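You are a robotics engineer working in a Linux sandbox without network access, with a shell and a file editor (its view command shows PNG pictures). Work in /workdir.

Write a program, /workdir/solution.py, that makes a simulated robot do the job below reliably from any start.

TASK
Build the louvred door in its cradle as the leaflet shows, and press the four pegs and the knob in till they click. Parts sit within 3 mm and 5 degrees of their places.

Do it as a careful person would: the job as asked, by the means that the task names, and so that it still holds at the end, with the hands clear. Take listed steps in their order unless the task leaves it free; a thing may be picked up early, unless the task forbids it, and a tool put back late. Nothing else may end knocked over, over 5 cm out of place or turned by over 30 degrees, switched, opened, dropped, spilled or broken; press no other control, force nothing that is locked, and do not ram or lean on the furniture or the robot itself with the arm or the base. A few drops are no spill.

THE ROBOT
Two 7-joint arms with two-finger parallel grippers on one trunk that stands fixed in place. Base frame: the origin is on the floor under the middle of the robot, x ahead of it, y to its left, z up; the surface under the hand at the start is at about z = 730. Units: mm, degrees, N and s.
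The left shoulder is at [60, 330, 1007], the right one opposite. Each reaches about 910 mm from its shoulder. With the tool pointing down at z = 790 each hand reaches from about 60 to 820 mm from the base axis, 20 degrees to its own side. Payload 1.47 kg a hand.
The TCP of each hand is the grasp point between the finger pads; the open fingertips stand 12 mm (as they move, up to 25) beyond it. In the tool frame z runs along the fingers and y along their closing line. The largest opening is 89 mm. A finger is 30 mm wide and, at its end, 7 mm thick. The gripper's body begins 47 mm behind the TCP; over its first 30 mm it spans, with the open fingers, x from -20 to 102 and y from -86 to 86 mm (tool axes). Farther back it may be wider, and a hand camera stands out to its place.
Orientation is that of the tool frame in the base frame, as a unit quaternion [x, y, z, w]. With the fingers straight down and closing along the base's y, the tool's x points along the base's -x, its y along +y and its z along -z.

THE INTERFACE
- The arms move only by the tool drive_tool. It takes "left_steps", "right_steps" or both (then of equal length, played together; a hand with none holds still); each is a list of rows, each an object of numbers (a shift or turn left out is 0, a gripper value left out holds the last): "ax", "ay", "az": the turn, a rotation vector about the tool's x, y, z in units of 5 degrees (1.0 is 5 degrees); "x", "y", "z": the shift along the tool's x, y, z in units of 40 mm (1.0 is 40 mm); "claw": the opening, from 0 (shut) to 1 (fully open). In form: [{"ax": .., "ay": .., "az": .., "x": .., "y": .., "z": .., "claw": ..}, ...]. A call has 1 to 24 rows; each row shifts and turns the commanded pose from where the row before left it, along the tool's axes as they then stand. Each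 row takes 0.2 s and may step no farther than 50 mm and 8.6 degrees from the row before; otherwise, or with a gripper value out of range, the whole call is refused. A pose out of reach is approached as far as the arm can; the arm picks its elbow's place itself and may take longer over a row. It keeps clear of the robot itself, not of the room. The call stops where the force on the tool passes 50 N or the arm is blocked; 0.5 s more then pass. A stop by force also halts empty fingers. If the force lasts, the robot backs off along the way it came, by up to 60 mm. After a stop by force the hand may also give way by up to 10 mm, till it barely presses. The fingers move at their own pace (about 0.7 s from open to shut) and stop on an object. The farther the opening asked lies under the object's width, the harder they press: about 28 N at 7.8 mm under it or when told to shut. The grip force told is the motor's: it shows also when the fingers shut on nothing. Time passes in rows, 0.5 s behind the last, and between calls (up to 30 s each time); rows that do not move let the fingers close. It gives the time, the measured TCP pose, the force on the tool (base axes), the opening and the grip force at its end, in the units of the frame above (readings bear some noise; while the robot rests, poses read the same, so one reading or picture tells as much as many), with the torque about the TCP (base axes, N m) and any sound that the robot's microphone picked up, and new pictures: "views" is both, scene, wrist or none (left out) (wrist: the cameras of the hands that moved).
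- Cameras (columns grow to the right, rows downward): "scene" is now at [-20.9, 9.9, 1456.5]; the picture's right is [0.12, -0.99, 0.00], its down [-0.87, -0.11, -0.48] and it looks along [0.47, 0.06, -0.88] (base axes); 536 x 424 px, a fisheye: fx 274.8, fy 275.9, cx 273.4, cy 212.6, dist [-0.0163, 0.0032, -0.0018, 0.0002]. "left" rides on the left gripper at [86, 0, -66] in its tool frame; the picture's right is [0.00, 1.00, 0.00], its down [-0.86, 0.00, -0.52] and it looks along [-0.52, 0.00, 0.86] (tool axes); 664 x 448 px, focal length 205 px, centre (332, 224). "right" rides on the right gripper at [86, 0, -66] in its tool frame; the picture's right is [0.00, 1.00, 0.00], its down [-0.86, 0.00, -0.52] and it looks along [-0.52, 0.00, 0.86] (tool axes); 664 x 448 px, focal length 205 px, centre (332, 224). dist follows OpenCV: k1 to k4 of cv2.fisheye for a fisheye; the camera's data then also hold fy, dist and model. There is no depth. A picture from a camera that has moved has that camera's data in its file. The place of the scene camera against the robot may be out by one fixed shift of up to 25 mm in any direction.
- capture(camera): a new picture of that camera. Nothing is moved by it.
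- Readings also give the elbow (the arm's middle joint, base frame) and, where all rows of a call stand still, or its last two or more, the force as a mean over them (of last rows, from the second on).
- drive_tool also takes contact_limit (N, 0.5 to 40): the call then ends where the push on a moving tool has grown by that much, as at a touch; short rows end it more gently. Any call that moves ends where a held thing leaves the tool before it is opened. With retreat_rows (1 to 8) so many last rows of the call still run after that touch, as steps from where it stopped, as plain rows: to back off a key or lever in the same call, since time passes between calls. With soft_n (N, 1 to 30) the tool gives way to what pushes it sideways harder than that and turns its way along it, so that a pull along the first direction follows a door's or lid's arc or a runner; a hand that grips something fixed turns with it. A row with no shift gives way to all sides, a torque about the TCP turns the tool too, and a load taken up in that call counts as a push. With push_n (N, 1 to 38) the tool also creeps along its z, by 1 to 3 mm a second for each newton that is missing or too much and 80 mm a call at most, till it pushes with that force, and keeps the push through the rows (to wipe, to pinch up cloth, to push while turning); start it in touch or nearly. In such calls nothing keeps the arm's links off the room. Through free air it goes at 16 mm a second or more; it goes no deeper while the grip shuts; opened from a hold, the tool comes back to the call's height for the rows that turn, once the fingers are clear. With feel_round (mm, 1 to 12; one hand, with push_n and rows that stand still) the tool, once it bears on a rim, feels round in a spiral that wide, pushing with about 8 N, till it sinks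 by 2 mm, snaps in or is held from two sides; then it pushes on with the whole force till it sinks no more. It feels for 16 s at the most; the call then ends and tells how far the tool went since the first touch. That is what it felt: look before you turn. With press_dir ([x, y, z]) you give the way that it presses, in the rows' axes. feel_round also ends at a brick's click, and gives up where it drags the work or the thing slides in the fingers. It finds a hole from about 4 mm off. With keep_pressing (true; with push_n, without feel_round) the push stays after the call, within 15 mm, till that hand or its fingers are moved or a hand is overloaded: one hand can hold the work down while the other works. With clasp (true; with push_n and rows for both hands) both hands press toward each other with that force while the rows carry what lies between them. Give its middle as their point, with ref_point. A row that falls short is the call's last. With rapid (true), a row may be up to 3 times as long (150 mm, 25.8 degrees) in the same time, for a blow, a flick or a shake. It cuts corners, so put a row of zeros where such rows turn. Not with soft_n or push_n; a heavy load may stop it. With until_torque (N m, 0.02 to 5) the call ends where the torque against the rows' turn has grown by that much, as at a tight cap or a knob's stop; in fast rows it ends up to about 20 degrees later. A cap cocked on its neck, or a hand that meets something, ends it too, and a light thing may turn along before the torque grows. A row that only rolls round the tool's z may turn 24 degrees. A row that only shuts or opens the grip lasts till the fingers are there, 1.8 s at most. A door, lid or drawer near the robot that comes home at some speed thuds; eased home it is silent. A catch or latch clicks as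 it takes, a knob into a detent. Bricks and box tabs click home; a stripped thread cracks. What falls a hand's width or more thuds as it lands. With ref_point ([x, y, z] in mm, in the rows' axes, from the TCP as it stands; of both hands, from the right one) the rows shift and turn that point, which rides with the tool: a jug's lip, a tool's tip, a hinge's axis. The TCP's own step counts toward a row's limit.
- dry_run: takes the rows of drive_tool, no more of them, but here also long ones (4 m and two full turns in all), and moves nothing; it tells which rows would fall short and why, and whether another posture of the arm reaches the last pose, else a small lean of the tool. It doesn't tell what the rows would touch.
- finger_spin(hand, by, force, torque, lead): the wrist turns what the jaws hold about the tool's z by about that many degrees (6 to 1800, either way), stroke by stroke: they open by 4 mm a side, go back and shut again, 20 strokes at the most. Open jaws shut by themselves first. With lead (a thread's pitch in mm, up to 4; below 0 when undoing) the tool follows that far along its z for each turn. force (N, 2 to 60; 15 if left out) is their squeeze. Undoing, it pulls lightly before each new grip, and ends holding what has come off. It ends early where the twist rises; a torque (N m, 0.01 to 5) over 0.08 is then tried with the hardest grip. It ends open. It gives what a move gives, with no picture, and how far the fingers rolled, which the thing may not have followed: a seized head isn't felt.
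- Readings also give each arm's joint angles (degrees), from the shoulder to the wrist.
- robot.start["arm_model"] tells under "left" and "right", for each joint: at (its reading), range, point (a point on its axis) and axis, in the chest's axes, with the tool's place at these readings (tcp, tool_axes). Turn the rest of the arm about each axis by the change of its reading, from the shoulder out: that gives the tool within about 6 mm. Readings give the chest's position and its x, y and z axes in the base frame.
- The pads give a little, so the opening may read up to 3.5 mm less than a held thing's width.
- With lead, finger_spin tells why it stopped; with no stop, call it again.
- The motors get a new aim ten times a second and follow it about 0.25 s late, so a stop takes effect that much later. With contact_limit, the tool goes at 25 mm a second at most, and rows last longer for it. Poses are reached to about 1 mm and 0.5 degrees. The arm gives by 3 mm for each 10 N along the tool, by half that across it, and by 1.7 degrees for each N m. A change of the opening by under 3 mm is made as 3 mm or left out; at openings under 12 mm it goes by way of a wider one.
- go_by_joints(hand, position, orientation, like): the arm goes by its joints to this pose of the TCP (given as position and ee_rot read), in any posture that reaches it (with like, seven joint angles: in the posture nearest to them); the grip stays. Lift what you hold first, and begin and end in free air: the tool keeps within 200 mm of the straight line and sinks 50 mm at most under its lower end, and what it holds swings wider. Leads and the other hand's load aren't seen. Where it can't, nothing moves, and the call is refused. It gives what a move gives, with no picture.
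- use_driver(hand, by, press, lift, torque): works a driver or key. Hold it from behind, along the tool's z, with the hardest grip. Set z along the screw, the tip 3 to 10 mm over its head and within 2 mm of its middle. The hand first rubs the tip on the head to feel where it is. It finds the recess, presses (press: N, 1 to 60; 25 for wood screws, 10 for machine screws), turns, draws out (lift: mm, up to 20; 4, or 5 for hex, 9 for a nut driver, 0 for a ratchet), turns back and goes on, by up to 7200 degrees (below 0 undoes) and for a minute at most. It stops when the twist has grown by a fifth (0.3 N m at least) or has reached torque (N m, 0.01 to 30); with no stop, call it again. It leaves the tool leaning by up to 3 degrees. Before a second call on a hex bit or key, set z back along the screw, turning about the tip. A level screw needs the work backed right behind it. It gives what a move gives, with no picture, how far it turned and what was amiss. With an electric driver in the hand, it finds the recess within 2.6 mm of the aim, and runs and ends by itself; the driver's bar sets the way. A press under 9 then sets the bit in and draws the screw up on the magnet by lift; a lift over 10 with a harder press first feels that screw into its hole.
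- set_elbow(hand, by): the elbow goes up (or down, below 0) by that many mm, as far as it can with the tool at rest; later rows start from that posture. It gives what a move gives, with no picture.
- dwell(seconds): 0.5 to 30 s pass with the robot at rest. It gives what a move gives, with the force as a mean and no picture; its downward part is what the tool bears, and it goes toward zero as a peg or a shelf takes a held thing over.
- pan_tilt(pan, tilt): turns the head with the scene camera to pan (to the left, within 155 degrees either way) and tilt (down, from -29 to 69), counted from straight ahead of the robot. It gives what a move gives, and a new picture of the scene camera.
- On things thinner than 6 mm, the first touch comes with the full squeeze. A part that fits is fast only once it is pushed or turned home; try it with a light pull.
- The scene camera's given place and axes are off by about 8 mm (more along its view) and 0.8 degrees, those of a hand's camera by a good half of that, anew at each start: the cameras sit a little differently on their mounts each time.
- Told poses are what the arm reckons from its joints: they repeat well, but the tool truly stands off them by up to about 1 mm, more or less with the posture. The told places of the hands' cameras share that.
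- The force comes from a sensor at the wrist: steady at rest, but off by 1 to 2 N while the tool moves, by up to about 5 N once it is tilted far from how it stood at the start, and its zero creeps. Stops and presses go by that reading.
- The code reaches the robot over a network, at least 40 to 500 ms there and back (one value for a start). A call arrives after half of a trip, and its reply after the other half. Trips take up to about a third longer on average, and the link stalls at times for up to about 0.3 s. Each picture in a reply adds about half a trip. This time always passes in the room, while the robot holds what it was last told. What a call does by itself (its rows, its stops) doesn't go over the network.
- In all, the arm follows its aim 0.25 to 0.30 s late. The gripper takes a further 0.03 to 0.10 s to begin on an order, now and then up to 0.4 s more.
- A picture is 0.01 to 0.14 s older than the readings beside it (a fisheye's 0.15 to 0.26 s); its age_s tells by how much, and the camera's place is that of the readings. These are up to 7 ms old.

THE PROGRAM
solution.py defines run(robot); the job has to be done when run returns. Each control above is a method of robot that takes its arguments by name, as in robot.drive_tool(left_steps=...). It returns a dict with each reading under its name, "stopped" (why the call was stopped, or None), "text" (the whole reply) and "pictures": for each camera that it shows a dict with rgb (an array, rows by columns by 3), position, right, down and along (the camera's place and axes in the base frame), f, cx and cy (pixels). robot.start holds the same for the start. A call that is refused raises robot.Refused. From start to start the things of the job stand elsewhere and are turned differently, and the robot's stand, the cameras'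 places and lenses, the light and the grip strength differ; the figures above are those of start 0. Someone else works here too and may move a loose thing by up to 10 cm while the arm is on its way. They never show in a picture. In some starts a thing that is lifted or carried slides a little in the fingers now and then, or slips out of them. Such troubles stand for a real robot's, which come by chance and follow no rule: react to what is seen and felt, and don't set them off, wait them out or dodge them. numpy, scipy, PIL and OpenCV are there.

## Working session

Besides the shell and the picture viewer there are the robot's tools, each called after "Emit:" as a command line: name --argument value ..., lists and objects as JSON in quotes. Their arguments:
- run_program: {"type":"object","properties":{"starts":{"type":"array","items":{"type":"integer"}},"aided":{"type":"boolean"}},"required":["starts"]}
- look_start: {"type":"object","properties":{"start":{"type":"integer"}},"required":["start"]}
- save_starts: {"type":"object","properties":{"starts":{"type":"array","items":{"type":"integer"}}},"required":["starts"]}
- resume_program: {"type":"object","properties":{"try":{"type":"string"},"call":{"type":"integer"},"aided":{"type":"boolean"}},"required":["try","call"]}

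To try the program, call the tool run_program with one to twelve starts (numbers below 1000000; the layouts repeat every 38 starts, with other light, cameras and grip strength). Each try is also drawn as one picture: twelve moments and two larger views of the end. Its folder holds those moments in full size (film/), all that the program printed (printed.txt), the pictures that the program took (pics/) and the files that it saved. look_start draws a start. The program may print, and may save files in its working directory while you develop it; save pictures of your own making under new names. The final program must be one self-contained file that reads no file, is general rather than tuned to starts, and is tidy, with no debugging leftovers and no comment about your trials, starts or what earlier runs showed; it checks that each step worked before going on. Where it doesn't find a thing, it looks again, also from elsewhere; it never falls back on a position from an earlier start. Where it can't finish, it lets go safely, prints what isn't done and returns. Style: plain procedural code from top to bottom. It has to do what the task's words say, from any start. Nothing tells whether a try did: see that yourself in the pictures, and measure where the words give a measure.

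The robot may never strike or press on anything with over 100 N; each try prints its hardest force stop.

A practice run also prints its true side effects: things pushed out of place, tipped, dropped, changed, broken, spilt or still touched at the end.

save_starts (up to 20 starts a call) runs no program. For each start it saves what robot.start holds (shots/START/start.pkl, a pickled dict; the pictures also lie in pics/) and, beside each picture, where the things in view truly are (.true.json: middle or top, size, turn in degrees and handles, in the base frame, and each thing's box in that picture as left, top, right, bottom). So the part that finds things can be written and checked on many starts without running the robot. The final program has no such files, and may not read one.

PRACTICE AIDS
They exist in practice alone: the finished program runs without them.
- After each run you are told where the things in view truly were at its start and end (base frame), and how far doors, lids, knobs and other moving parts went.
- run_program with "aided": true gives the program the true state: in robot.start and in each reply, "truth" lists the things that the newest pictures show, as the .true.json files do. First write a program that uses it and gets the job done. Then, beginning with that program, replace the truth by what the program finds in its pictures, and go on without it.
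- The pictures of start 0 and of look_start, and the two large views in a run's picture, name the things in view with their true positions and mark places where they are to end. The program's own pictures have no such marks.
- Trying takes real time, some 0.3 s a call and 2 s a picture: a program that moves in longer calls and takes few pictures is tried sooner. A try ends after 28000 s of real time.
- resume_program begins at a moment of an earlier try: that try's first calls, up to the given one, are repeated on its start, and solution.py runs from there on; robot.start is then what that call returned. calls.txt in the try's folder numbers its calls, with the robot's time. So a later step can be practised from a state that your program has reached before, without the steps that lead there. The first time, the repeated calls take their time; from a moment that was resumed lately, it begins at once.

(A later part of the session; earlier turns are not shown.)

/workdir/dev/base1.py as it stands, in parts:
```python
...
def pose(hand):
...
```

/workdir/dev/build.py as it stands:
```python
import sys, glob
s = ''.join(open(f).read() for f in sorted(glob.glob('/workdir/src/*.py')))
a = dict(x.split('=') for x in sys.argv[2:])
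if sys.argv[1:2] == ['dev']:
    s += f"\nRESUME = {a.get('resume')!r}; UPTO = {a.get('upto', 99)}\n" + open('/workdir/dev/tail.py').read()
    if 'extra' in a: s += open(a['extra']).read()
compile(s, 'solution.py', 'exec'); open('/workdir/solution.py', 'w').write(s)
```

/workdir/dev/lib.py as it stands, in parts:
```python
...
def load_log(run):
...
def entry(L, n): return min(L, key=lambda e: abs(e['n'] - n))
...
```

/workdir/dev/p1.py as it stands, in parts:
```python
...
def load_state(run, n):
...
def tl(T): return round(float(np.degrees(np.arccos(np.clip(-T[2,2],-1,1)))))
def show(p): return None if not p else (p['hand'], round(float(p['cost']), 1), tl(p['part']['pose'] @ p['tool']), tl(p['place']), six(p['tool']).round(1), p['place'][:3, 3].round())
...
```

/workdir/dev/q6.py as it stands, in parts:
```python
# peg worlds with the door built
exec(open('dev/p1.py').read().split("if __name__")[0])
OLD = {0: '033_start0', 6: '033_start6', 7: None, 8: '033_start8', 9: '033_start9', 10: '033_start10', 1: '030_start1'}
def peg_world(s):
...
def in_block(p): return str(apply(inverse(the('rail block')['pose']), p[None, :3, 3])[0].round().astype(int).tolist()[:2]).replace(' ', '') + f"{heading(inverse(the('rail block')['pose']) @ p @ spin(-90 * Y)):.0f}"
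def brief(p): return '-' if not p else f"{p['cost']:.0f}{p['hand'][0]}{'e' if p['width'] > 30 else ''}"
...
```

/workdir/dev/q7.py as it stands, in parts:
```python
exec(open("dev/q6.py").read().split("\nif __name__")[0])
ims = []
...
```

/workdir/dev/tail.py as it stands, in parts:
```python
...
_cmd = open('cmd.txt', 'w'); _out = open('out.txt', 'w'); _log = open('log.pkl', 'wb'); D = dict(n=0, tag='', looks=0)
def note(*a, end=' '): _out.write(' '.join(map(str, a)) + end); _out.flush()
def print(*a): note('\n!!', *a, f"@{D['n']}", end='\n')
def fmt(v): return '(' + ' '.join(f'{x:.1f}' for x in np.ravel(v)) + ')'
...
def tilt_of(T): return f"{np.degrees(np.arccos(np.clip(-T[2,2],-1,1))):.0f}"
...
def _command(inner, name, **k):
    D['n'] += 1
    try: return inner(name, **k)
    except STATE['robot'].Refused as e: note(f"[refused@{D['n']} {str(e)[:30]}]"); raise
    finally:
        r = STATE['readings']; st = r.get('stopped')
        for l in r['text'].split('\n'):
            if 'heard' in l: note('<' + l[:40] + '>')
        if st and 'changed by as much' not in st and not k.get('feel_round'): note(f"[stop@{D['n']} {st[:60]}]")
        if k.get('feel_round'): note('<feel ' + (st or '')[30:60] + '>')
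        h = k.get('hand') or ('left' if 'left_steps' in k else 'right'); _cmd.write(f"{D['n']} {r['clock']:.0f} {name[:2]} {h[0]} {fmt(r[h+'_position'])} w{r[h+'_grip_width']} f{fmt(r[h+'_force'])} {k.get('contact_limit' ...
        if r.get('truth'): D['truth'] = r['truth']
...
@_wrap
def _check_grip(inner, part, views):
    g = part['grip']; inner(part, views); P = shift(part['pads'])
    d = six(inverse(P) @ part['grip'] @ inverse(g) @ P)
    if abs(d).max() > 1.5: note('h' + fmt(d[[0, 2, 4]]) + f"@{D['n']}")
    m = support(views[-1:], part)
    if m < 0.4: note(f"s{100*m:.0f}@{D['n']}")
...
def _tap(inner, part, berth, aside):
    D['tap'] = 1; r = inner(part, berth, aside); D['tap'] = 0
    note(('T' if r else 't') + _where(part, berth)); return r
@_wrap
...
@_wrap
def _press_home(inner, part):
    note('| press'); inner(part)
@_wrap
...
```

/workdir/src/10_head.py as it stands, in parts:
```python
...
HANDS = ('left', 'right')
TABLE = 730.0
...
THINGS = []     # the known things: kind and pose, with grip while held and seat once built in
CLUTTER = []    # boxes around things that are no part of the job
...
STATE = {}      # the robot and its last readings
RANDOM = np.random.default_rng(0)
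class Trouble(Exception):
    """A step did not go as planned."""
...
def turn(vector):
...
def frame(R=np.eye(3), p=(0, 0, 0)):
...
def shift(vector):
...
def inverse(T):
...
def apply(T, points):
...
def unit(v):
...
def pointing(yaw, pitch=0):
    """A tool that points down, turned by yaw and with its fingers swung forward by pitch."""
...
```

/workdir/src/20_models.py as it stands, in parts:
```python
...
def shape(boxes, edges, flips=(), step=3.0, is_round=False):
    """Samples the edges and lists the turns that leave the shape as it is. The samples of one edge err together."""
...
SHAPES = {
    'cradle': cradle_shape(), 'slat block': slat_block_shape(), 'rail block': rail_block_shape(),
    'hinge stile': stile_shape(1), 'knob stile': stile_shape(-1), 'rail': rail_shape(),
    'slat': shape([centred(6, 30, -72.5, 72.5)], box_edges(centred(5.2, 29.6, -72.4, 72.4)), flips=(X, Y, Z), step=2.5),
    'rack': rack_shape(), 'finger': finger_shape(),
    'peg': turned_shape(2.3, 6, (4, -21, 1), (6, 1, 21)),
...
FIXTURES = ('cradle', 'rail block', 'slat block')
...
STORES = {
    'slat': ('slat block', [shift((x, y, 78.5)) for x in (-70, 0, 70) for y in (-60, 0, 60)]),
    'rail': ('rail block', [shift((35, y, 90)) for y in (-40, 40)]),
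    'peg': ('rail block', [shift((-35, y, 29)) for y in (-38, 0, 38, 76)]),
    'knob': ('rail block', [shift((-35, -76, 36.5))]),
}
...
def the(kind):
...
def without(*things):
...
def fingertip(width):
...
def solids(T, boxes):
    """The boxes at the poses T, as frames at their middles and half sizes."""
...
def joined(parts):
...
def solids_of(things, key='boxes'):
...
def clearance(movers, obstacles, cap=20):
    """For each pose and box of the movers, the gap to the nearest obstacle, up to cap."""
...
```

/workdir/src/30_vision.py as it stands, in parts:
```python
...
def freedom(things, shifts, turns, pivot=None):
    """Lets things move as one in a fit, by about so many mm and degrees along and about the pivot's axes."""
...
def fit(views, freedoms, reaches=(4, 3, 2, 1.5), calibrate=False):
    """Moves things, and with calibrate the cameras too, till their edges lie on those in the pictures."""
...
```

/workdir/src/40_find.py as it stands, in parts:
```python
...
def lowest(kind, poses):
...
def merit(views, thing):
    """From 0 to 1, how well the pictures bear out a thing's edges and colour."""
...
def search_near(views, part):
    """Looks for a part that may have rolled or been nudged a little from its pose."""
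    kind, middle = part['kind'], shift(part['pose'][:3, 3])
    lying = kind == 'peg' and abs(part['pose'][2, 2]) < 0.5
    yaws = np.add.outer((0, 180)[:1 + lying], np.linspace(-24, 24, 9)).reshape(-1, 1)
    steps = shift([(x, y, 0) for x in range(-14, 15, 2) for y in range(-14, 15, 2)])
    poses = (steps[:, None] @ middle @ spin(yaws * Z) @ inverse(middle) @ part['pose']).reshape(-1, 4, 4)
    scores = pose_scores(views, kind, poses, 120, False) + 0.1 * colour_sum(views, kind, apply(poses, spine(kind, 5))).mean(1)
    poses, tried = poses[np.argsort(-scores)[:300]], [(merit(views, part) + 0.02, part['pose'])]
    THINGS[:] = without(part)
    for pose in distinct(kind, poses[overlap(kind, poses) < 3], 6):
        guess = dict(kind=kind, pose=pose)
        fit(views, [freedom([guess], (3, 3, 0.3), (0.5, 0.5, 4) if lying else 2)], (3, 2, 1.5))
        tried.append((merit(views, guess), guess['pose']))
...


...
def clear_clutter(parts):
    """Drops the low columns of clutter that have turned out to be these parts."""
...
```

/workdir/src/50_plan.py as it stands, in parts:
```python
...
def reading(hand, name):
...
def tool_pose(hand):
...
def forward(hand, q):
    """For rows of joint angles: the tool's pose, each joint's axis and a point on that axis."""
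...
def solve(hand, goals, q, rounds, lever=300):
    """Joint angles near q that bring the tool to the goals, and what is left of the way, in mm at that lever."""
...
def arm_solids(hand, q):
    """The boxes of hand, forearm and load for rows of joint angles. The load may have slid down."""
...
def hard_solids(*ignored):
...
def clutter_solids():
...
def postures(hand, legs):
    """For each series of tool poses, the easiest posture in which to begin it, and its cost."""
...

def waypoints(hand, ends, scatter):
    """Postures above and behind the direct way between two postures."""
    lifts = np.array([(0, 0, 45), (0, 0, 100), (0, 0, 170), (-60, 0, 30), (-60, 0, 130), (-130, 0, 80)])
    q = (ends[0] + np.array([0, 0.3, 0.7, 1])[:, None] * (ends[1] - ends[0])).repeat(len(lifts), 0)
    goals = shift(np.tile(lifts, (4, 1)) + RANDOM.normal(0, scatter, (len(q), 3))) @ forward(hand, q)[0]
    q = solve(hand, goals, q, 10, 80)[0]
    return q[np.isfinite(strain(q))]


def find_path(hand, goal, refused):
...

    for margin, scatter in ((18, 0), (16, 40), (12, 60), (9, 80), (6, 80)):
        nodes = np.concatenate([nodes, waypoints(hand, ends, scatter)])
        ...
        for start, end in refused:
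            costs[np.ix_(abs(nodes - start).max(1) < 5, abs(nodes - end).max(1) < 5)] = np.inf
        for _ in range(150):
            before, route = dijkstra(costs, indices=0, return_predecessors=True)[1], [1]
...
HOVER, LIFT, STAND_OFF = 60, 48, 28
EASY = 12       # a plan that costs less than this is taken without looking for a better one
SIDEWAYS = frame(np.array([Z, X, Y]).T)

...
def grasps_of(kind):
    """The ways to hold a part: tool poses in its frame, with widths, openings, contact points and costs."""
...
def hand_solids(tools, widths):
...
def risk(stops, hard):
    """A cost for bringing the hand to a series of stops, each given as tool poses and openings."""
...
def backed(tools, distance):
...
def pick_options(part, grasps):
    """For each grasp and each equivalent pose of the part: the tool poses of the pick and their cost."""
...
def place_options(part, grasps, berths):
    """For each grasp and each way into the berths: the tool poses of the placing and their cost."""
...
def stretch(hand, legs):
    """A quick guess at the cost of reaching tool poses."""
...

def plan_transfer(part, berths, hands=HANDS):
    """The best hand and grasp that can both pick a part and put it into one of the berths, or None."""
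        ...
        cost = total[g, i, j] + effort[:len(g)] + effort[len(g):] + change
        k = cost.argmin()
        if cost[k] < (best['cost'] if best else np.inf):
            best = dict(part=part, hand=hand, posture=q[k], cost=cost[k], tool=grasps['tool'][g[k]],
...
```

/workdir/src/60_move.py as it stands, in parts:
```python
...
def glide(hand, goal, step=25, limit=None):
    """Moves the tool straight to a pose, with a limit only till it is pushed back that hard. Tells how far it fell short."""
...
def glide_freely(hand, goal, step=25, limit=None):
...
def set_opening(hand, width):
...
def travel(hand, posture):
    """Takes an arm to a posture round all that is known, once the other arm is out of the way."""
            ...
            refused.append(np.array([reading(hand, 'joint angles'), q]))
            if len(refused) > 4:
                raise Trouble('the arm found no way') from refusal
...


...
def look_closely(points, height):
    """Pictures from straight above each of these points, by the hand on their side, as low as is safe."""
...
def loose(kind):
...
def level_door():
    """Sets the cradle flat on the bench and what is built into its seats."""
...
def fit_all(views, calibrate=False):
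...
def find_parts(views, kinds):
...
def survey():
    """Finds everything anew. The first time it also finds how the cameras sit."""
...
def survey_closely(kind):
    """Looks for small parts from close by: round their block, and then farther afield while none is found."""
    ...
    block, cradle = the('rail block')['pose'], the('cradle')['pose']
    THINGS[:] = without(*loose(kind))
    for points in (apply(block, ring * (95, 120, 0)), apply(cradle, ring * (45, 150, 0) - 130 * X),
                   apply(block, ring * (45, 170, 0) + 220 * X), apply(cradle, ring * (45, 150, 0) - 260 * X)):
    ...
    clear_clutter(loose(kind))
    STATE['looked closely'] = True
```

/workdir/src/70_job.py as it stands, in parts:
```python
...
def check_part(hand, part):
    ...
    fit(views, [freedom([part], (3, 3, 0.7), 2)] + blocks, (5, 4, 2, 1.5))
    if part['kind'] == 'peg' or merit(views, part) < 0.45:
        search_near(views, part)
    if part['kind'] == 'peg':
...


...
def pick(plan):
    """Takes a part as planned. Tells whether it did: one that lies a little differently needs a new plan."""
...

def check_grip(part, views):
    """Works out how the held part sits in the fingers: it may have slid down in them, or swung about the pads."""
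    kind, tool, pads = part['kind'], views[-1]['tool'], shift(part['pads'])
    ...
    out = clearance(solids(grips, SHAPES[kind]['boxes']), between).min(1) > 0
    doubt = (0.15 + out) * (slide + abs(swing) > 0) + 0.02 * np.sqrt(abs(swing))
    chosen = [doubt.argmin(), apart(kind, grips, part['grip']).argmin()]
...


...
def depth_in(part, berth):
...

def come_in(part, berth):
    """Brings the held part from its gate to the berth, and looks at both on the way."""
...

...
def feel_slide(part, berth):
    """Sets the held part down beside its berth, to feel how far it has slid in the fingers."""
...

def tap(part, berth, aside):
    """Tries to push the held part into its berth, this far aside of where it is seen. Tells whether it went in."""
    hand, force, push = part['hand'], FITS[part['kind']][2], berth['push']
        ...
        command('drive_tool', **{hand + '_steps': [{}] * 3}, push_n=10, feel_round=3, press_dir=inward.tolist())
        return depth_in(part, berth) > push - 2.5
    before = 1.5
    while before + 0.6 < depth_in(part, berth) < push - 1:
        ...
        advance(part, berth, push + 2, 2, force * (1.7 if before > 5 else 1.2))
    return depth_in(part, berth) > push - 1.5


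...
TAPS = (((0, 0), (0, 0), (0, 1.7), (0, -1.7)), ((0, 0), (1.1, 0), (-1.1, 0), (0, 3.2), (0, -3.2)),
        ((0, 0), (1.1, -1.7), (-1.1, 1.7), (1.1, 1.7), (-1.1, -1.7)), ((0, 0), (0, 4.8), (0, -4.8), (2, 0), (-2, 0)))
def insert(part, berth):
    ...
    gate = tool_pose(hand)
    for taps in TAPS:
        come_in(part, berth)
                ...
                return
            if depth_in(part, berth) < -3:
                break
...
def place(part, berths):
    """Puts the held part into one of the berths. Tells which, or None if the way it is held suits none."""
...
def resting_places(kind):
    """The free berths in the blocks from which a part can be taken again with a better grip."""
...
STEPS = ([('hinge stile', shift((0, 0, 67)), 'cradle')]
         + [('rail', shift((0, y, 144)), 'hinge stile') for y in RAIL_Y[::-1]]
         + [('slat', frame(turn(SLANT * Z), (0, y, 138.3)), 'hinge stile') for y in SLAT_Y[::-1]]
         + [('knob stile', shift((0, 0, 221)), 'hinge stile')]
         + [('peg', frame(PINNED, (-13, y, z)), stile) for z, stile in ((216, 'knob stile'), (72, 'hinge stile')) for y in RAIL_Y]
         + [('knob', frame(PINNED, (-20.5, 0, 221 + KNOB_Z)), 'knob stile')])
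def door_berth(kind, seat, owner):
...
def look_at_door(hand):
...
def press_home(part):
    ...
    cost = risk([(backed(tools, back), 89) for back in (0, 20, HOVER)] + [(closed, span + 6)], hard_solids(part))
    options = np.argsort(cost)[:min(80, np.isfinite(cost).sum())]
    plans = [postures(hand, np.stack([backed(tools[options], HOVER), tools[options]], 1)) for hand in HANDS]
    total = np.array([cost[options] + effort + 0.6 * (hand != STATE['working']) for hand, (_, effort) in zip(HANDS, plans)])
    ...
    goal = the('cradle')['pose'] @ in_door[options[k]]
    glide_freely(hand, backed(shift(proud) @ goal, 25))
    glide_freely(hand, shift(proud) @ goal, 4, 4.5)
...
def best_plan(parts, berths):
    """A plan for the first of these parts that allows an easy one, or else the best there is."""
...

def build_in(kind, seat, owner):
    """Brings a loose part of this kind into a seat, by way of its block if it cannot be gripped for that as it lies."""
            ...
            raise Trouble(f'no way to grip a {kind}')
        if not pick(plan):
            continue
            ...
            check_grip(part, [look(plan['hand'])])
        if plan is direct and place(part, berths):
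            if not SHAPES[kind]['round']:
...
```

```bash
cd /workdir; python - <<'EOF'
p='src/50_plan.py'; s=open(p).read()
s=s.replace("""EASY = 12       # a plan that costs less than this is taken without looking for a better one
""","""EASY, TIGHT, RASH = 12, 21, 45      # costs of plans: taken at once, better with more room made first, never taken
""")
s+='''

def easiest_way(legs, costs):
    """Of several series of tool poses with their costs: the whole cost, hand, posture and number of the best one."""
    best = np.inf, None, None, None
    for hand in HANDS:
        total = costs + stretch(hand, legs) + 0.6 * (hand != STATE['working'])
        options = np.argsort(total)[:min(80, np.isfinite(total).sum())]
        if len(options):
            q, effort = postures(hand, legs[options])
            k = (total[options] + effort).argmin()
            best = min(best, (total[options[k]] + effort[k], hand, q[k], options[k]), key=lambda way: way[0])
    return best


def riders(thing):
    """A thing and the parts that stand on it."""
    on_top = solids(shift(10 * Z) @ thing['pose'], SHAPES[thing['kind']]['boxes'] * (0.9, 0.9, 1))
    return [thing] + [t for t in without(thing) if 'block' in thing['kind'] and clearance(solids_of([t]), on_top).min() < 0]


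def plan_shove(thing, move):
    """How the shut fingertips can push a thing over the bench by this much: cost, hand, posture and first tool pose."""
    way, height = unit(move), lowest(thing['kind'], thing['pose']) + (16 if 'block' in thing['kind'] else 1.5)
    leans = turn([0 * X] + [angle * axis for angle in (-35, -18, 18, 35) for axis in (way, np.cross(Z, way))])
    turns = (leans[:, None] @ [pointing(yaw + np.degrees(np.arctan2(way[1], way[0]))) for yaw in range(0, 360, 45)]).reshape(-1, 3, 3)
    tips = frame(turns, thing['pose'][:3, 3] * (1, 1, 0) + (height + abs(turns[:, 2]) @ (15.5, 7, 0))[:, None] * Z)
    tools = (shift(-np.arange(9, 130, 2.5)[:, None, None] * way) @ backed(tips, fingertip(0))).reshape(-1, 4, 4)
    tools = tools[abs(clearance(hand_solids(tools, 0), solids_of([thing]))[:, :4].min(1) - 3.75) < 1.25]
    ends = shift(move + 4 * way) @ tools
    cost = risk([(backed(tools, back), 0) for back in (0, 20, HOVER)], hard_solids())
    cost += risk([(ends, 0), (backed(ends, HOVER), 0)], hard_solids(*riders(thing))) + 2 * (1 - (tools[:, :3, 1] @ way) ** 2)
    cost, hand, posture, k = easiest_way(np.stack([backed(tools, HOVER), tools, ends], 1), cost)
    return cost, hand, posture, tools[k]
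'''
open(p,'w').write(s)

p='src/70_job.py'; s=open(p).read()
old=s[s.index("    options = np.argsort(cost)[:min(80, np.isfinite(cost).sum())]\n    plans"):s.index("    glide_freely(hand, backed(shift(proud) @ goal, 25))")]
s=s.replace(old,'''    _, hand, posture, k = easiest_way(np.stack([backed(tools, HOVER), tools], 1), cost)
    if not hand:
        raise Trouble(f"no way to press the {part['kind']}")
    set_opening(hand, 89)
    travel(hand, posture)
    look_at_door(hand)
    goal = the('cradle')['pose'] @ in_door[k]
''')
old=s[s.index("def build_in("):s.index("        if not pick(plan):")]
s=s.replace(old,'''def plan_part(parts, berths):
    """A plan that brings one of these parts to a berth, or first into its block if that is much easier."""
    kind, direct = parts[0]['kind'], best_plan(parts, berths)
    if direct and direct['cost'] < (TIGHT if kind == 'peg' else EASY) or not resting_places(kind):
        return direct
    staged = best_plan([t for t in parts if not (direct and 'stored' in t)], resting_places(kind))
    return dict(staged, staged=True) if staged and (not direct or staged['cost'] + 5 < direct['cost']) else direct


def displace(things, move):
    for thing in things:
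        thing['pose'] = shift(move) @ thing['pose']


def shoves_for(part):
    """The small moves that may free a part: a block away from it, once at most along each side, or the part itself."""
    for block in map(the, FIXTURES[1:]):
        gap = clearance(solids_of([part]), solids_of([block]), 100).min()
        for axis, side in itertools.product((0, 1), (-26, 26)):
            move = side * block['pose'][:3, axis]
            then = clearance(solids_of([part]), solids(shift(move) @ block['pose'], SHAPES[block['kind']]['boxes']), 100).min()
            if -1 < gap < 40 and then > gap + 15 and not any(abs(unit(move) @ way) > 0.7 for way in block.get('shoved', [])):
                yield block, move, 0
    for yaw in range(-90, 91, 45):
        yield part, turn(yaw * Z) @ (22 * X), 6


def plan_room(parts, berths, limit):
    """The shove after which one of these parts would be easiest to take, if that costs less than the limit."""
    best = None
    for part in parts:
        for thing, move, doubt in shoves_for(part):
            moved, (effort, *how) = riders(thing), plan_shove(thing, move)
            others = joined([solids_of(without(*moved)), clutter_solids()])
            before = clearance(solids_of([thing]), others).min()
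            displace(moved, move)
            if doubt + EASY + effort / 2 < limit + 5 and clearance(solids_of([thing]), others).min() > min(3, before - 0.5):
                plan = plan_part([part], berths)
                if plan and plan['cost'] + doubt + effort / 2 < limit:
                    best, limit = (thing, move, *how), plan['cost'] + doubt + effort / 2
            displace(moved, -move)
    return best


def shove(thing, move, hand, posture, start):
    set_opening(hand, 0)
    travel(hand, posture)
    glide_freely(hand, backed(start, 25))
    glide_freely(hand, start, 4, 5)
    glide(hand, shift(move + 4 * unit(move)) @ start, 2.5, 12)
    displace(riders(thing), reading(hand, 'position') - start[:3, 3] - 4 * unit(move))
    thing['shoved'] = thing.get('shoved', []) + [unit(move)]
    glide_freely(hand, shift(-3 * unit(move)) @ backed(tool_pose(hand), HOVER), 12)


def build_in(kind, seat, owner):
    """Brings a loose part of this kind into a seat. One that lies badly is first given room, or put into its block."""
    for _ in range(8):
        level_door()
        parts = sorted(loose(kind), key=lambda t: t['pose'][:3, 3] @ (0.2, -1, -3))
        if not parts:
            raise Trouble(f'no {kind} was found')
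        berths = [door_berth(kind, seat, owner)]
        plan = plan_part(parts, berths)
        cost = plan['cost'] if plan else np.inf
        room = cost > TIGHT and kind in STORES and plan_room(parts, berths, min(cost, 2 * RASH))
        if room:
            shove(*room)
            survey_closely(kind) if SHAPES[kind]['round'] else survey()
            continue
        if cost > RASH:
            raise Trouble(f'no way to grip a {kind}')
''')
s=s.replace("if plan is direct and place(part, berths):","if 'staged' not in plan and place(part, berths):")
open(p,'w').write(s)

p='src/60_move.py'; s=open(p).read()
old=s[s.index("    THINGS[:] = without(*loose(kind))\n    for points"):s.index("    STATE['looked closely'] = True")]
s=s.replace(old,'''    for number, points in enumerate((apply(block, ring * (95, 120, 0)), apply(cradle, ring * (45, 150, 0) - 130 * X),
                                     apply(block, ring * (45, 170, 0) + 220 * X), apply(cradle, ring * (45, 150, 0) - 260 * X))):
        views = look_closely(points + RANDOM.uniform(-12, 12, points.shape), TABLE + 200)
        if not number:
            THINGS[:] = without(*loose('peg'), *loose('knob'))
            for fixture in FIXTURES[1:]:
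                fit(views, [freedom([the(fixture)], (8, 8, 0.1), (0.02, 0.02, 5))], (12, 8, 5, 3))
        level_door()
        fit_all(views)
        find_parts(views, ('knob', 'peg'))
        if loose(kind):
            break
    clear_clutter(loose('peg') + loose('knob'))
''')
open(p,'w').write(s)
EOF
cat > dev/q8.py <<'EOF'
# plays the peg steps of each layout on the model
exec(open("dev/q6.py").read().split("\nif __name__")[0])
for s in map(int, sys.argv[1:]):
    peg_world(s); out = []; t0 = time.time(); berths = [door_berth(*STEPS[16])]
    THINGS[:] = without(*[t for t in loose('peg') if t['pose'][2, 2] > 0.5])
    while loose('peg') and len(out) < 8:
        parts = loose('peg'); plan = plan_part(parts, berths); cost = plan['cost'] if plan else np.inf
        room = cost > TIGHT and plan_room(parts, berths, min(cost, 2 * RASH))
        if room:
            thing, move, hand, q, tool = room; out.append(f"{cost:.0f}:{thing['kind'][:4]}{move[:2].round().astype(int).tolist()}{hand[0]}t{tl(tool)}".replace(' ', ''))
            displace(riders(thing), move); thing['shoved'] = thing.get('shoved', []) + [unit(move)]
        elif cost > RASH: out.append('FAIL ' + ' '.join(in_block(t['pose']) for t in parts)); break
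        else: out.append(brief(plan) + 's' * ('staged' in plan)); THINGS[:] = without(plan['part'])
    print(s, *out, f'{time.time() - t0:.0f}s', flush=True)
EOF
(python dev/q8.py 8 9 10 16 20 22 23 24 > /tmp/a.txt 2>&1 & python dev/q8.py 28 29 32 33 34 35 36 > /tmp/b.txt 2>&1; wait); cat /tmp/a.txt /tmp/b.txt | cut -c1-200 | tail -30
```

```text
8 9ls FAIL [-32,-128]12 27s
9 15rs 3s
10 inf:rail[0,26]lt18 14l 10res 34s
16 10les 35:rail[26,0]rt18 13l 49:peg[22,0]lt18 15rs 67s
20 9res 23:rail[0,26]rt18 13l 34:rail[26,0]rt18 14l 42s
22 inf:rail[-26,0]rt0 9res 21s
23 10les inf:rail[-26,0]rt0 11r 23s
24 13l 25:rail[0,26]rt18 18l 20les 49s
28 9res inf:rail[0,26]rt18 10res 7rs 42s
29 10res 42:rail[0,26]rt18 15l 31s
32 10les 33rs inf:rail[0,26]rt18 16res 37s
33 9res FAIL [49,-112]156 [5,-115]26 51s
34 12l 9res 15ls inf:rail[0,26]rt18 16res 41s
35 9rs 9res 32:rail[-26,0]rt0 13l 38s
36 10les 39:rail[0,26]lt18 13ls 20s
```

```bash
cd /workdir; cat > dev/q9.py <<'EOF'
exec(open("dev/q6.py").read().split("\nif __name__")[0])
for s in (8, 33):
    peg_world(s); THINGS[:] = without(*[t for t in loose('peg') if t['pose'][2, 2] > 0.5]); B = inverse(the('rail block')['pose'])
    for part in loose('peg'):
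        if apply(B, part['pose'][None, :3, 3])[0, 1] > -100: continue
        gap = clearance(clutter_solids(), solids_of([part]), 100); o = np.argsort(gap)[:4]
        print(s, in_block(part['pose']), [(apply(B, np.array(CLUTTER[k][1])[None])[0].round().astype(int).tolist(), int(gap[k])) for k in o])
        g = grasps_of('peg'); print('  picks', np.isfinite(pick_options(part, g)[1]).sum(), end=' ')
        C = list(CLUTTER); CLUTTER.clear(); print('no clutter', np.isfinite(pick_options(part, g)[1]).sum(), end=' '); CLUTTER[:] = C
        print([(t['kind'][:4], m[:2].round().astype(int).tolist(), round(float(plan_shove(t, m)[0]))) if np.isfinite(plan_shove(t, m)[0]) else 'x' for t, m, _ in shoves_for(part)])
EOF
python dev/q9.py
```

```text
8 [-32,-128]12 [([30, -167, 107], 41), ([40, -167, 109], 43), ([19, -177, 92], 49), ([30, -177, 107], 51)]
  picks 280 no clutter 416 [('rail', [0, 26], 4), 'x', 'x', ('peg', [22, 0], 49), ('peg', [16, 16], 51), ('peg', [0, 22], 54)]
33 [49,-112]156 [([100, -155, 38], 35), ([110, -145, 40], 40), ([100, -165, 38], 40), ([40, -165, 106], 47)]
  picks 0 no clutter 0 [('rail', [0, 26], 3), ('slat', [26, 0], 2), ('slat', [0, 26], 4), 'x', 'x', 'x', ('peg', [16, 16], 24), 'x']
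33 [5,-115]26 [([20, -165, 59], 42), ([30, -165, 106], 44), ([40, -165, 106], 49), ([20, -175, 109], 51)]
  picks 0 no clutter 0 [('rail', [0, 26], 3), 'x', 'x', ('peg', [22, 0], 47), ('peg', [16, 16], 49), ('peg', [0, 22], 57)]
```

```bash
cd /workdir; cat > dev/q9.py <<'EOF'
exec(open("dev/q6.py").read().split("\nif __name__")[0])
peg_world(8); THINGS[:] = without(*[t for t in loose('peg') if t['pose'][2, 2] > 0.5]); B = inverse(the('rail block')['pose']); print(the('rail block')['pose'][:3, 3])
part = [t for t in loose('peg') if apply(B, t['pose'][None, :3, 3])[0, 1] < -100][0]; THINGS[:] = without(*[t for t in loose('peg') if t is not part])
g = grasps_of('peg'); picks, c = pick_options(part, g); gi, ii = np.nonzero(np.isfinite(c)); T = picks[gi, ii, 1]
keys = np.c_[T[:, :3, 2].round(1), T[:, :3, 0].round(1)]; u, first = np.unique(keys, axis=0, return_index=True)
for k in first:
    same = (keys == keys[k]).all(1); kk = np.flatnonzero(same)[c[gi, ii][same].argmin()]
    print(keys[k], f'{c[gi[kk], ii[kk]]:.0f}', g['width'][gi[kk]], [f"{postures(h, picks[gi[kk], ii[kk]][None])[1][0]:.0f}" for h in HANDS])
EOF
python dev/q9.py
```

```text
[ 304.56 -159.16  730.4 ]
[-0.1  0.3 -1.  -0.2  0.9  0.3] 41 42.0 ['inf', 'inf']
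[-0.1  0.3 -1.   0.2 -0.9 -0.3] 47 42.0 ['inf', 'inf']
[-0.  -0.  -1.  -1.  -0.2  0. ] 27 12.0 ['0', 'inf']
[-0.  -0.  -1.  -0.2  1.   0. ] 2 42.0 ['inf', 'inf']
[-0.  -0.  -1.   0.2 -1.  -0. ] 12 42.0 ['0', 'inf']
[-0.  -0.  -1.   1.   0.2 -0. ] 27 12.0 ['0', 'inf']
[ 0.1 -0.5 -0.9  0.2 -0.8  0.5] 27 42.0 ['1', 'inf']
[ 0.1 -0.3 -1.  -0.2  0.9 -0.3] 23 42.0 ['3', 'inf']
[ 0.1 -0.3 -1.   0.2 -0.9  0.3] 25 42.0 ['0', 'inf']
```

```bash
cd /workdir; python - <<'EOF'
p='src/50_plan.py'; s=open(p).read()
old=s[s.index("def plan_transfer("):s.index("        k = cost.argmin()\n        if cost[k] < (best")]
s=s.replace(old,'''def shortlist(costs, groups):
    """The rows and columns of a table's cheapest entries, with one row of each group at most in a column."""
    row, column = np.unravel_index(np.argsort(costs, axis=None)[:np.isfinite(costs).sum()], costs.shape)
    first = np.sort(np.unique(groups[row] * costs.shape[1] + column, return_index=True)[1])[:60]
    return row[first], column[first]


def plan_transfer(part, berths):
    """The best hand and grasp that can both pick a part and put it into one of the berths, or None."""
    grasps = grasps_of(part['kind'])
    picks, pick_costs = pick_options(part, grasps)
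    usable = np.isfinite(pick_costs.min(1))
    grasps, picks, pick_costs = {key: value[usable] for key, value in grasps.items()}, picks[usable], pick_costs[usable]
    places, place_costs = place_options(part, grasps, berths)
    turned = np.unique(grasps['tool'][:, :3, :3].round(2) + 0, axis=0, return_inverse=True)[1].ravel()
    best = None
    for hand in HANDS:
        taking, putting = grasps['cost'][:, None] + pick_costs + stretch(hand, picks), place_costs + stretch(hand, places)
        g, i = shortlist(taking + putting.min(1, keepdims=True), turned)
        guess = np.full(taking.shape, np.inf)
        guess[turned[g], i] = postures(hand, picks[g, i])[1] if len(g) else 0
        g, j = shortlist(putting + (taking + guess[turned]).min(1, keepdims=True), turned)
        if not len(g):
            continue
        i = (taking + guess[turned])[g].argmin(1)
        q, effort = postures(hand, np.concatenate([picks[g, i], places[g, j]]))
        change = abs(q[:len(g)] - q[len(g):]).max(1) / 300 + 0.6 * (hand != STATE['working'])
        cost = taking[g, i] + putting[g, j] + effort[:len(g)] + effort[len(g):] + change
''')
open(p,'w').write(s)
p='src/70_job.py'; s=open(p).read()
old=s[s.index("def plan_room("):s.index("def shove(")]
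s=s.replace(old,'''def plan_room(parts, berths, limit):
    """The shove after which one of these parts would be easiest to take, if that costs less than the limit."""
    best = None
    for part in parts:
        for thing, move, doubt in shoves_for(part):
            moved, (effort, *how) = riders(thing), plan_shove(thing, move)
            others = joined([solids_of(without(*moved)), clutter_solids()])
            before, extra = clearance(solids_of([thing]), others).min(), doubt + effort / 2
            displace(moved, move)
            if extra + 7 < limit and effort < RASH and clearance(solids_of([thing]), others).min() > min(3, before - 0.5):
                plan = plan_part([part], berths)
                cost = extra + min(plan['cost'] if plan else np.inf, RASH)
                if cost < limit:
                    best, limit = (thing, move, *how), cost
            displace(moved, -move)
    return best


''')
s=s.replace("plan_room(parts, berths, min(cost, 2 * RASH))","plan_room(parts, berths, cost if cost < RASH else np.inf)")
s=s.replace("                yield block, move, 0\n","                yield block, move, gap / 8\n").replace("yield part, turn(yaw * Z) @ (22 * X), 6","yield part, turn(yaw * Z) @ (22 * X), 8")
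open(p,'w').write(s)
EOF
sed -i 's/min(cost, 2 \* RASH)/cost if cost < RASH else np.inf/' dev/q8.py
(python dev/q8.py 8 16 20 24 10 > /tmp/a.txt 2>&1 & python dev/q8.py 33 32 34 29 > /tmp/b.txt 2>&1; wait); cat /tmp/a.txt /tmp/b.txt | cut -c1-200 | tail -30
```

```text
8 9ls 19les 14s
16 10les 35:rail[26,0]rt18 13l 49:peg[22,0]lt18 15rs 65s
20 9res 23:rail[26,0]rt18 14l 23:rail[0,26]rt18 13l 41s
24 13l 25:rail[0,26]rt18 18l 20les 49s
10 inf:rail[0,26]lt18 14l 10res 32s
33 9res inf:rail[0,26]rt18 inf:peg[16,16]rt18 10rs 9res 101s
32 10les 33rs inf:rail[0,26]rt18 16res 30s
34 12l 9res 15ls inf:rail[0,26]rt18 16res 56s
29 10res 42:rail[0,26]rt18 15l 22s
```

```bash
cd /workdir; grep -h "refused" runs/03[23]_*/out.txt | cut -c1-330 | head -8; sed -n 428,440p runs/033_start8/cmd.txt | cut -c1-60; sed -n 429,440p runs/033_start8/calls.txt | cut -c1-260 | head -5; grep -n "no free path" -B2 runs/033_start8/out.txt | cut -c1-300
```

```text
!! peg: go_by_joints was refused: it found no way there; nothing moved @405
15 peg@667 | R c11 w42 t0>0 d1.6 m77@671 g42.1 h(-2.6 3.2 -0.1)@682 h(1.4 1.5 -30.0)@684 h(1.3 -4.8 30.1)@686 T(1.0 -0.8 -0.4) | R c12 w12 t0>45 d0.7 m81@695 g12.4 [refused@704 it found no way there; nothing] ~(-0.5 -0.0 4.3) ~(-1.0 0.5 10.1) T(-0.9 0.4 14.3) | press <heard: snap> R t50 w66.4/28 t=1428
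2 rail@200 | L c9 w40 t15>75 d2.3 m69@204 g40.0 [refused@214 it found no way there; nothing] T(-0.2 -0.0 14.4) p-1.3 m76@228 t=375
close peg:3 [52, 75, 59] | L c10 w12 t46>45 d1.5 m63@421 g12.3 [refused@431 it found no way there; nothing] [refused@433 it found no way there; nothing] [refused@434 it found no way there; nothing] [refused@435 it found no way there; nothing] [refused@437 it found no way there; nothing] 
428 632 dr l (265.1 -188.8 840.0) w12.3 f(-0.3 0.0 0.2)  
429 633 dr l (265.2 -188.8 839.8) w12.3 f(-0.6 0.2 0.2)  
430 634 go l (265.0 -189.3 885.5) w12.3 f(-0.5 -0.3 0.6)  
431 634 go l (265.0 -189.3 885.5) w12.3 f(-0.5 -0.3 0.6)  
432 635 go l (265.1 -189.0 929.9) w12.3 f(-0.6 -0.4 0.3)  
433 635 go l (265.1 -189.0 929.9) w12.3 f(-0.6 -0.4 0.3)  
434 635 go l (265.1 -189.0 929.9) w12.3 f(-0.6 -0.4 0.3)  
435 635 go l (265.1 -189.0 929.9) w12.3 f(-0.6 -0.4 0.3)  
436 638 go l (265.3 -189.0 975.5) w12.3 f(-1.3 -0.7 0.4)  
437 638 go l (265.3 -189.0 975.5) w12.3 f(-1.3 -0.7 0.4)  
438 640 go l (266.1 -188.2 884.4) w12.3 f(-0.6 -0.5 0.4)  
439 641 go l (266.7 -188.0 840.1) w12.3 f(-0.1 -0.3 0.1)  
440 644 dr l (265.4 -188.4 792.0) w12.3 f(-0.3 -0.4 0.8) 5 s
429 633.1 s drive_tool
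430 634.4 s go_by_joints
431 635.4 s go_by_joints
432 637.5 s go_by_joints
433 639.8 s go_by_joints
26-16 peg@847 | L c45 w42 t0>0 d1.2 m68@851 g42.0 T(0.8 -0.3 0.1) | L c11 w12 t0>45 d2.9 m79@873 g12.3 ~(-0.8 -0.6 9.3) T(-0.4 -0.2 15.2) | press <heard: snap> L t70 w66.4/28 t=1395
27-17 knob@907 | L c10 w24 t47>52 
28:!! knob: no free path @907
```

```bash
cd /workdir; python - <<'EOF'
p='dev/tail.py'; s=open(p).read()
s=s.replace("""note(f"[refused@{D['n']} {str(e)[:30]}]"); raise""","""note(f"[refused@{D['n']}]"); _cmd.write(f"REF {k.get('hand')} {np.round(reading(k['hand'], 'joint angles')).tolist()} {np.round(k.get('like', 0)).tolist()} {e}\\n"); raise""")
s=s.replace("@_wrap\ndef _press_home","""@_wrap
def _shove(inner, thing, move, hand, posture, start):
    note(f"| shove {thing['kind'][:4]}{fmt(move[:2])}{hand[0]} t{tilt_of(start)}@{D['n']}"); p = thing['pose'][:3, 3]; inner(thing, move, hand, posture, start); note(fmt((thing['pose'][:3, 3] - p)[:2]))
@_wrap
def _press_home""")
open(p,'w').write(s)
EOF
ls runs/033_start8/state* | sed 's/.*state//' | sort -n | tr '\n' ' '; grep "^13 " runs/033_start8/out.txt | cut -c1-60
cat > dev/q10.py <<'EOF'
exec(open('dev/p1.py').read().split("if __name__")[0])
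k = load_state('033_start8', '907t'); part = loose('knob')[0]; plan = plan_transfer(part, [door_berth(*STEPS[k])]); h = plan['hand']; print(show(plan), STATE['working'])
e = entry(load_log('033_start8'), 907); print(e['n'], e['hand'], e['told'][:3, 3])
S = arm_solids(h, plan['posture'][None])
for w in (12, 89):
    STATE['readings'][h + '_grip_width'] = w; S = arm_solids(h, plan['posture'][None])
    print(w, clearance(S, hard_solids())[0].round(), clearance(S, clutter_solids())[0].round())
EOF
python dev/q10.py; tail -n +903 runs/033_start8/cmd.txt | head -6 | cut -c1-70
```

```text
35.pkl 64.pkl 90.pkl 117.pkl 142.pkl 166.pkl 189.pkl 214.pkl 237.pkl 261.pkl 284.pkl 308.pkl 340.pkl 366.pkl 437t.pkl 482.pkl 570.pkl 605.pkl 749t.pkl 798.pkl 847.pkl 907.pkl 907t.pkl 13 peg@366 survey t=583 cpu=9 cradle(445.2 159.8) 
13 peg@482 survey t=769 cpu=10 cradle(445.3 159.8) peg:3
('left', 9.6, 47, 52, array([   8.7,    0. ,   30.3,   -0. , -135. ,   -0. ]), array([356., 155., 963.])) left
900 left [440.6 373.7 832.6]
12 [20. 20. 20. 20. 20. 20. 20. 20. 20. 20. 20. 20. 20. 20. 20. 20. 20.] [20. 20. 20. 20. 20. 20. 20. 20. 20. 20. 20. 20. 20. 20. 20. 20. 20.]
89 [20. 20. 20. 20. 20. 20. 20. 20. 20. 20. 20. 20. 20. 20. 20. 20. 20.] [20. 20. 20. 20. 20. 20. 20. 20. 20. 20. 20. 20. 20. 20. 20. 20. 20.]
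903 1386 dr l (445.0 317.1 811.2) w88.8 f(-0.7 -0.4 0.5)  
904 1392 dr l (445.8 318.6 811.6) w66.4 f(1.6 1.2 -0.3)  
905 1393 dr l (444.4 316.8 811.4) w76.0 f(-0.9 -0.6 0.4)  
906 1394 dr l (444.4 316.8 811.4) w88.8 f(-0.6 -0.5 0.6)  
907 1395 dr l (443.9 373.7 832.0) w88.8 f(-0.8 -0.7 0.6)  
908 1403 go l (299.5 480.2 1129.8) w88.8 f(-0.5 -0.2 0.4)  
```

```bash
cd /workdir; python - <<'EOF'
p='src/50_plan.py'; s=open(p).read()
old=s[s.index("def waypoints("):s.index("    q = solve(hand, goals, q, 10, 80)[0]")]
s=s.replace(old,'''def waypoints(hand, ends, scatter):
    """Postures above and behind the direct way between two postures, with scatter also on a way with the hand high up."""
    lifts = np.array([(0, 0, 45), (0, 0, 100), (0, 0, 170), (-60, 0, 30), (-60, 0, 130), (-130, 0, 80)])
    q = ends[0] + np.array([0, 0.3, 0.7, 1])[:, None] * (ends[1] - ends[0])
    if scatter:
        q = np.r_[q, q + RANDOM.uniform(0.4, 1, (4, 1)) * (np.array([0, -9, 0, 112, 0, 76, 0]) - q) * (0, 1, 1, 1, 1, 1, 0)]
    q = q.repeat(len(lifts), 0)
    goals = shift(np.resize(lifts, (len(q), 3)) + RANDOM.normal(0, scatter, (len(q), 3))) @ forward(hand, q)[0]
''')
s=s.replace("for _ in range(150):","for _ in range(250):")
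open(p,'w').write(s)
EOF
python dev/build.py dev resume=/workdir/runs/033_start8/state366.pkl
```

```text
(no output)
```

Emit:
resume_program --try "033_start8" --call 366 --aided true

```text
start 8: the program ran to its end; ended at 1099 s after 307 calls; force stops 0; side effects: none; picture: runs/037_start8/film.png
truly, at the start (base frame, mm): hinge stile middle [331.0, 203.0, 763.0], turned -96.0 degrees; knob stile middle [263.0, 210.0, 763.0], turned -96.0 degrees; tenoned rail middle [340.0, -120.0, 820.0], turned -90.0 degrees; tenoned rail middle [340.0, -200.0, 820.0], turned -90.0 degrees; louvre slat middle [422.0, -145.0, 808.0], turned -82.0 degrees; louvre slat middle [431.0, -204.0, 808.0], turned -82.0 degrees; louvre slat middle [439.0, -264.0, 808.0], turned -82.0 degrees; louvre slat middle [491.0, -135.0, 808.0], turned -82.0 degrees; louvre slat middle [500.0, -194.0, 808.0], turned -82.0 degrees; louvre slat middle [508.0, -254.0, 808.0], turned -82.0 degrees; louvre slat middle [561.0, -125.0, 808.0], turned -82.0 degrees; louvre slat middle [569.0, -185.0, 808.0], turned -82.0 degrees; louvre slat middle [578.0, -244.0, 808.0], turned -82.0 degrees; walnut peg middle [219.0, -144.0, 736.0], turned 37.0 degrees; walnut peg middle [232.0, -219.0, 736.0], turned -88.0 degrees; walnut peg middle [273.0, -286.0, 736.0], turned -167.0 degrees
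truly, at the end (base frame, mm): hinge stile middle [445.0, 160.0, 797.0], turned -90.0 degrees; knob stile middle [445.0, 160.0, 951.0], turned -90.0 degrees; tenoned rail middle [445.0, 310.0, 874.0], turned 90.0 degrees; tenoned rail middle [446.0, 10.0, 874.0], turned -90.0 degrees; louvre slat middle [445.0, 272.0, 868.0], turned -55.0 degrees; louvre slat middle [446.0, 188.0, 868.0], turned -55.0 degrees; louvre slat middle [445.0, 104.0, 868.0], turned -55.0 degrees; louvre slat middle [445.0, 244.0, 868.0], turned -55.0 degrees; louvre slat middle [446.0, 160.0, 868.0], turned -55.0 degrees; louvre slat middle [446.0, 76.0, 868.0], turned -55.0 degrees; louvre slat middle [445.0, 216.0, 868.0], turned -55.0 degrees; louvre slat middle [446.0, 132.0, 868.0], turned -55.0 degrees; louvre slat middle [446.0, 48.0, 868.0], turned -55.0 degrees; walnut peg middle [432.0, 310.0, 946.0], turned -92.0 degrees; walnut peg middle [433.0, 10.0, 802.0], turned -90.0 degrees; walnut peg middle [432.0, 310.0, 802.0], turned 90.0 degrees
```

```bash
cd /workdir; d=$(ls -d runs/* | tail -1); cut -c1-420 $d/out.txt; grep REF $d/cmd.txt | cut -c1-120
```

```text
13 peg@366 survey t=582 cpu=19 cradle(445.4 159.9) peg:3
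close  [53, 78, 76, 63] | L c10 w12 t45>45 d1.7 m69@420 g12.3 [refused@429] ~(0.1 -0.4 9.4) T(0.5 0.1 15.4) | press <heard: snap> L t0 w65.3/28 t=691
14 peg@453 | L c12 w12 t0>0 d43.5 m79@457 replan | L c11 w12 t0>0 d0.8 m77@460 g12.3 ~(-0.7 -0.2 10.2) T(-0.6 -0.2 16.3) | press <heard: snap> L t0 w65.3/28 t=763
15 peg@492 | L c9 w42 t0>0 d0.8 m81@496 g42.0 T(1.3 -0.3 0.1) | L c12 w12 t0>45 d3.4 m79@518 g12.3 ~(0.1 -0.8 9.5) T(-0.1 -0.3 14.2) | press <heard: snap> L t50 w66.4/29 t=864
16 peg@549 | shove rail(-0.1 26.0)l t0@549 (-0.5 26.1) close  [84] | L c12 w12 t0>0 d0.7 m85@576 g12.3 T(1.4 0.1 -0.1) | L c11 w12 t0>45 d2.8 m73@598 g12.3 ~(-0.1 0.2 10.3) T(-0.2 -0.0 14.6) | press <heard: snap> L t70 w66.4/28 t=1028
17 knob@633 | R c10 w24 t75>21 d1.6 m66@638 g23.7 T(0.4 -0.3 7.2) | press L t0 w54.9/28 <heard: snap> L t0 w50.8/28 t=1096
end t=1099 real=992 cpu=111 looks=65
REF left [54.0, 21.0, 6.0, 139.0, -28.0, -25.0, 10.0] [69.0, -7.0, 3.0, 130.0, -35.0, 50.0, -67.0] it found no way there
```

```bash
cd /workdir; cat runs/03[23]_*/out.txt | grep -o " p-\?[0-9.]* m[0-9]*" | awk '{p=substr($1,2)+0; b=int(p+10.5)-10; h[b]++} END {for (k in h) printf "%s:%s ", k, h[k]; print ""}' | tr ' ' '\n' | sort -n | tr '\n' ' '; echo; grep -E "^12 knob|p4.9" runs/033_start10/out.txt | cut -c1-500; grep "^2 rail\|^1 rail" runs/033_start7/out.txt | cut -c1-700
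```

```text
-4:2 -3:7 -2:9 -1:48  0:43 1:24 2:6 3:2 4:3 5:4 6:1 
9 slat@256 | L c5 w6 t0>0 d14.1 m45@260 replan | L c5 w6 t1>0 d14.3 m38@263 replan | L c6 w6 t15>15 d2.7 m48@266 g5.9 T(-0.3 -0.5 11.0) p4.9 m64@286 t=522
12 knob st@388 | R c6 w28 t30>30 d0.8 m88@392 g28.1 ~(0.2 0.3 -6.1)(0.4 -0.2 -0.0) <feel > t(0.9 3.0 -6.3)(0.4 -0.3 -0.9) short7@412 h(-2.7 4.9 0.2)@414 ~(0.4 0.8 -1.0)(0.7 -0.3 0.1) <feel > t(-1.1 0.5 -0.7)(0.7 -0.0 -1.5) short6@427 short4@428 T(0.3 -1.0 23.9)(0.5 -0.1 -0.1) p-1.2 m82@440 t=834
1 rail@64 | L c4 w40 t15>15 d1.7 m52@68 g40.0 h(-2.3 6.2 3.7)@79 ~(-0.3 -0.0 3.9) t(-0.3 -0.1 3.9) ~(-0.4 -0.0 3.8) t(-0.4 -0.0 3.8) ~(1.7 -0.9 3.1) t(1.4 -0.9 3.2) short3@100 ~(0.9 0.0 3.8) t(0.9 0.0 3.8) ~(-0.2 -0.0 4.5) t(-0.2 -0.1 4.5) ~(-0.1 -1.4 4.5) t(0.2 -1.4 4.5) ~(-0.5 1.3 4.4) t(-0.8 1.3 4.4) ~(3.9 -1.3 3.2) t(3.3 -1.3 3.4) ~(-2.9 -1.0 4.3) t(-2.6 -1.0 4.3) ~(-1.0 0.2 4.7) t(-0.9 0.1 4.7) ~(-1.2 -1.3 4.7) t(-1.2 -1.4 4.7) ~(1.9 2.5 3.7) t(1.4 2.5 4.0) ~(2.0 -1.5 4.3) t(2.0 -1.4 4.3) ~(-1.7 1.0 4.8) t(-1.2 1.0 4.8) h(0.3 -1.5 -3.8)@190 T(0.5 0.4 13.9) p-2.1 m65@200 t=332
2 rail@200 | L c9 w40 t15>75 d2.3 m69@204 g40.0 [refused@214 it found no way there; nothing] T(-0.2 -0.0 14.4) p-1.3 m76@228 t=375
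```

```bash
cd /workdir; python - <<'EOF'
p='src/60_move.py'; s=open(p).read()
s=s.replace("""    if part['kind'] == 'peg' or merit(views, part) < 0.45:
        search_near(views, part)""","""    if part['kind'] == 'peg' or merit(views, part) < 0.33:
        search_near(views, part)""")
s=s.replace("            if len(refused) > 4:","            if len(refused) > 8:")
s=s.replace("def check_grip(part, views):","def check_grip(part, views, wary=1):")
s=s.replace("doubt = (0.15 + out) * (slide + abs(swing) > 0)","doubt = (0.15 * wary + out) * (slide + abs(swing) > 0)")
s=s.replace("def come_in(part, berth):","def come_in(part, berth, wary):").replace("        check_grip(part, views)\n        check_owner","        check_grip(part, views, wary)\n        check_owner")
s=s.replace("""def tap(part, berth, aside):
    \"\"\"Tries to push the held part into its berth, this far aside of where it is seen. Tells whether it went in.\"\"\"""","""def tap(part, berth, aside):
    \"\"\"Tries to push the held part into its berth, this far aside of where it is seen. Tells how far it stopped short.\"\"\"""")
s=s.replace("        return depth_in(part, berth) > push - 2.5\n","        return push - 1 - depth_in(part, berth)\n").replace("    return depth_in(part, berth) > push - 1.5\n","    return push - depth_in(part, berth)\n")
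old=s[s.index("    for taps in TAPS:"):s.index("            if depth_in(part, berth) < -3:")]
s=s.replace(old,"""    for number, taps in enumerate(TAPS):
        come_in(part, berth, 3 if number == 1 else 1)
        if kind == 'slat' and number:
            feel_slide(part, berth)
        for aside in taps[:1] if 'stile' in kind else taps:
            if tap(part, berth, aside) < (4.5 if number and berth['push'] > 12 and 'stile' not in kind else 1.5):
                return
""")
open(p,'w').write(s)
p='src/40_find.py'; s=open(p).read()
s=s.replace("[(merit(views, part) + 0.02, part['pose'])]","[(merit(views, part) + (0.02 if kind == 'peg' else 0.15), part['pose'])]")
open(p,'w').write(s)
p='src/50_plan.py'; s=open(p).read()
s=s.replace("""    for margin, scatter in ((18, 0), (16, 40), (12, 60), (9, 80), (6, 80)):""","""    for margin, scatter in ((18, 0), (16, 40), (12, 60), (9, 80), (6, 80))[len(refused) > 1:]:""")
s=s.replace("abs(nodes - start).max(1) < 5, abs(nodes - end).max(1) < 5","abs(nodes - start).max(1) < 15, abs(nodes - end).max(1) < 15")
open(p,'w').write(s)
p='dev/tail.py'; s=open(p).read()
s=s.replace("def _check_grip(inner, part, views):\n    g = part['grip']; inner(part, views)","def _check_grip(inner, part, views, wary=1):\n    g = part['grip']; inner(part, views, wary)")
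s=s.replace("note(('T' if r else 't') + _where","note(('T' if r < 1.5 else 't') + _where")
open(p,'w').write(s)
EOF
(python dev/s1.py 034_start18 034_start15 > /tmp/a.txt 2>&1 & python dev/s1.py 034_start19 035_start31 > /tmp/b.txt 2>&1; wait); cat /tmp/a.txt /tmp/b.txt | grep -v "^0" | cut -c1-300
```

```text
     {'cradle': [87], 'hinge stile': [81], 'knob stile': [82], 'rail': [84, 48], 'peg': [76, 78, 82, 69], 'knob': [56]} ['rail[378.0, -308.0, 764.0]t69 d=3.9'] 59s
     {'cradle': [86], 'hinge stile': [81], 'knob stile': [82], 'rail': [80, 84], 'peg': [74, 76, 80, 65], 'knob': [67]} [] 57s
     {'cradle': [87], 'hinge stile': [82], 'knob stile': [85], 'rail': [79], 'peg': [71, 76, 67], 'knob': [60]} ['rail[504.0, -229.0, 810.0]t23 d=205.1', 'peg[476.0, -306.0, 736.0]t90 d=104.5'] 58s
     {'cradle': [81], 'hinge stile': [71], 'knob stile': [62], 'rail': [69, 73], 'peg': [75, 74], 'knob': [48]} ['peg[376.0, -105.0, 736.0]t90 d=50.1', 'peg[380.0, -58.0, 736.0]t90 d=69.8'] 55s
Traceback (most recent call last):
  File "<stdin>", line 13, in <module>
ValueError: substring not found
```

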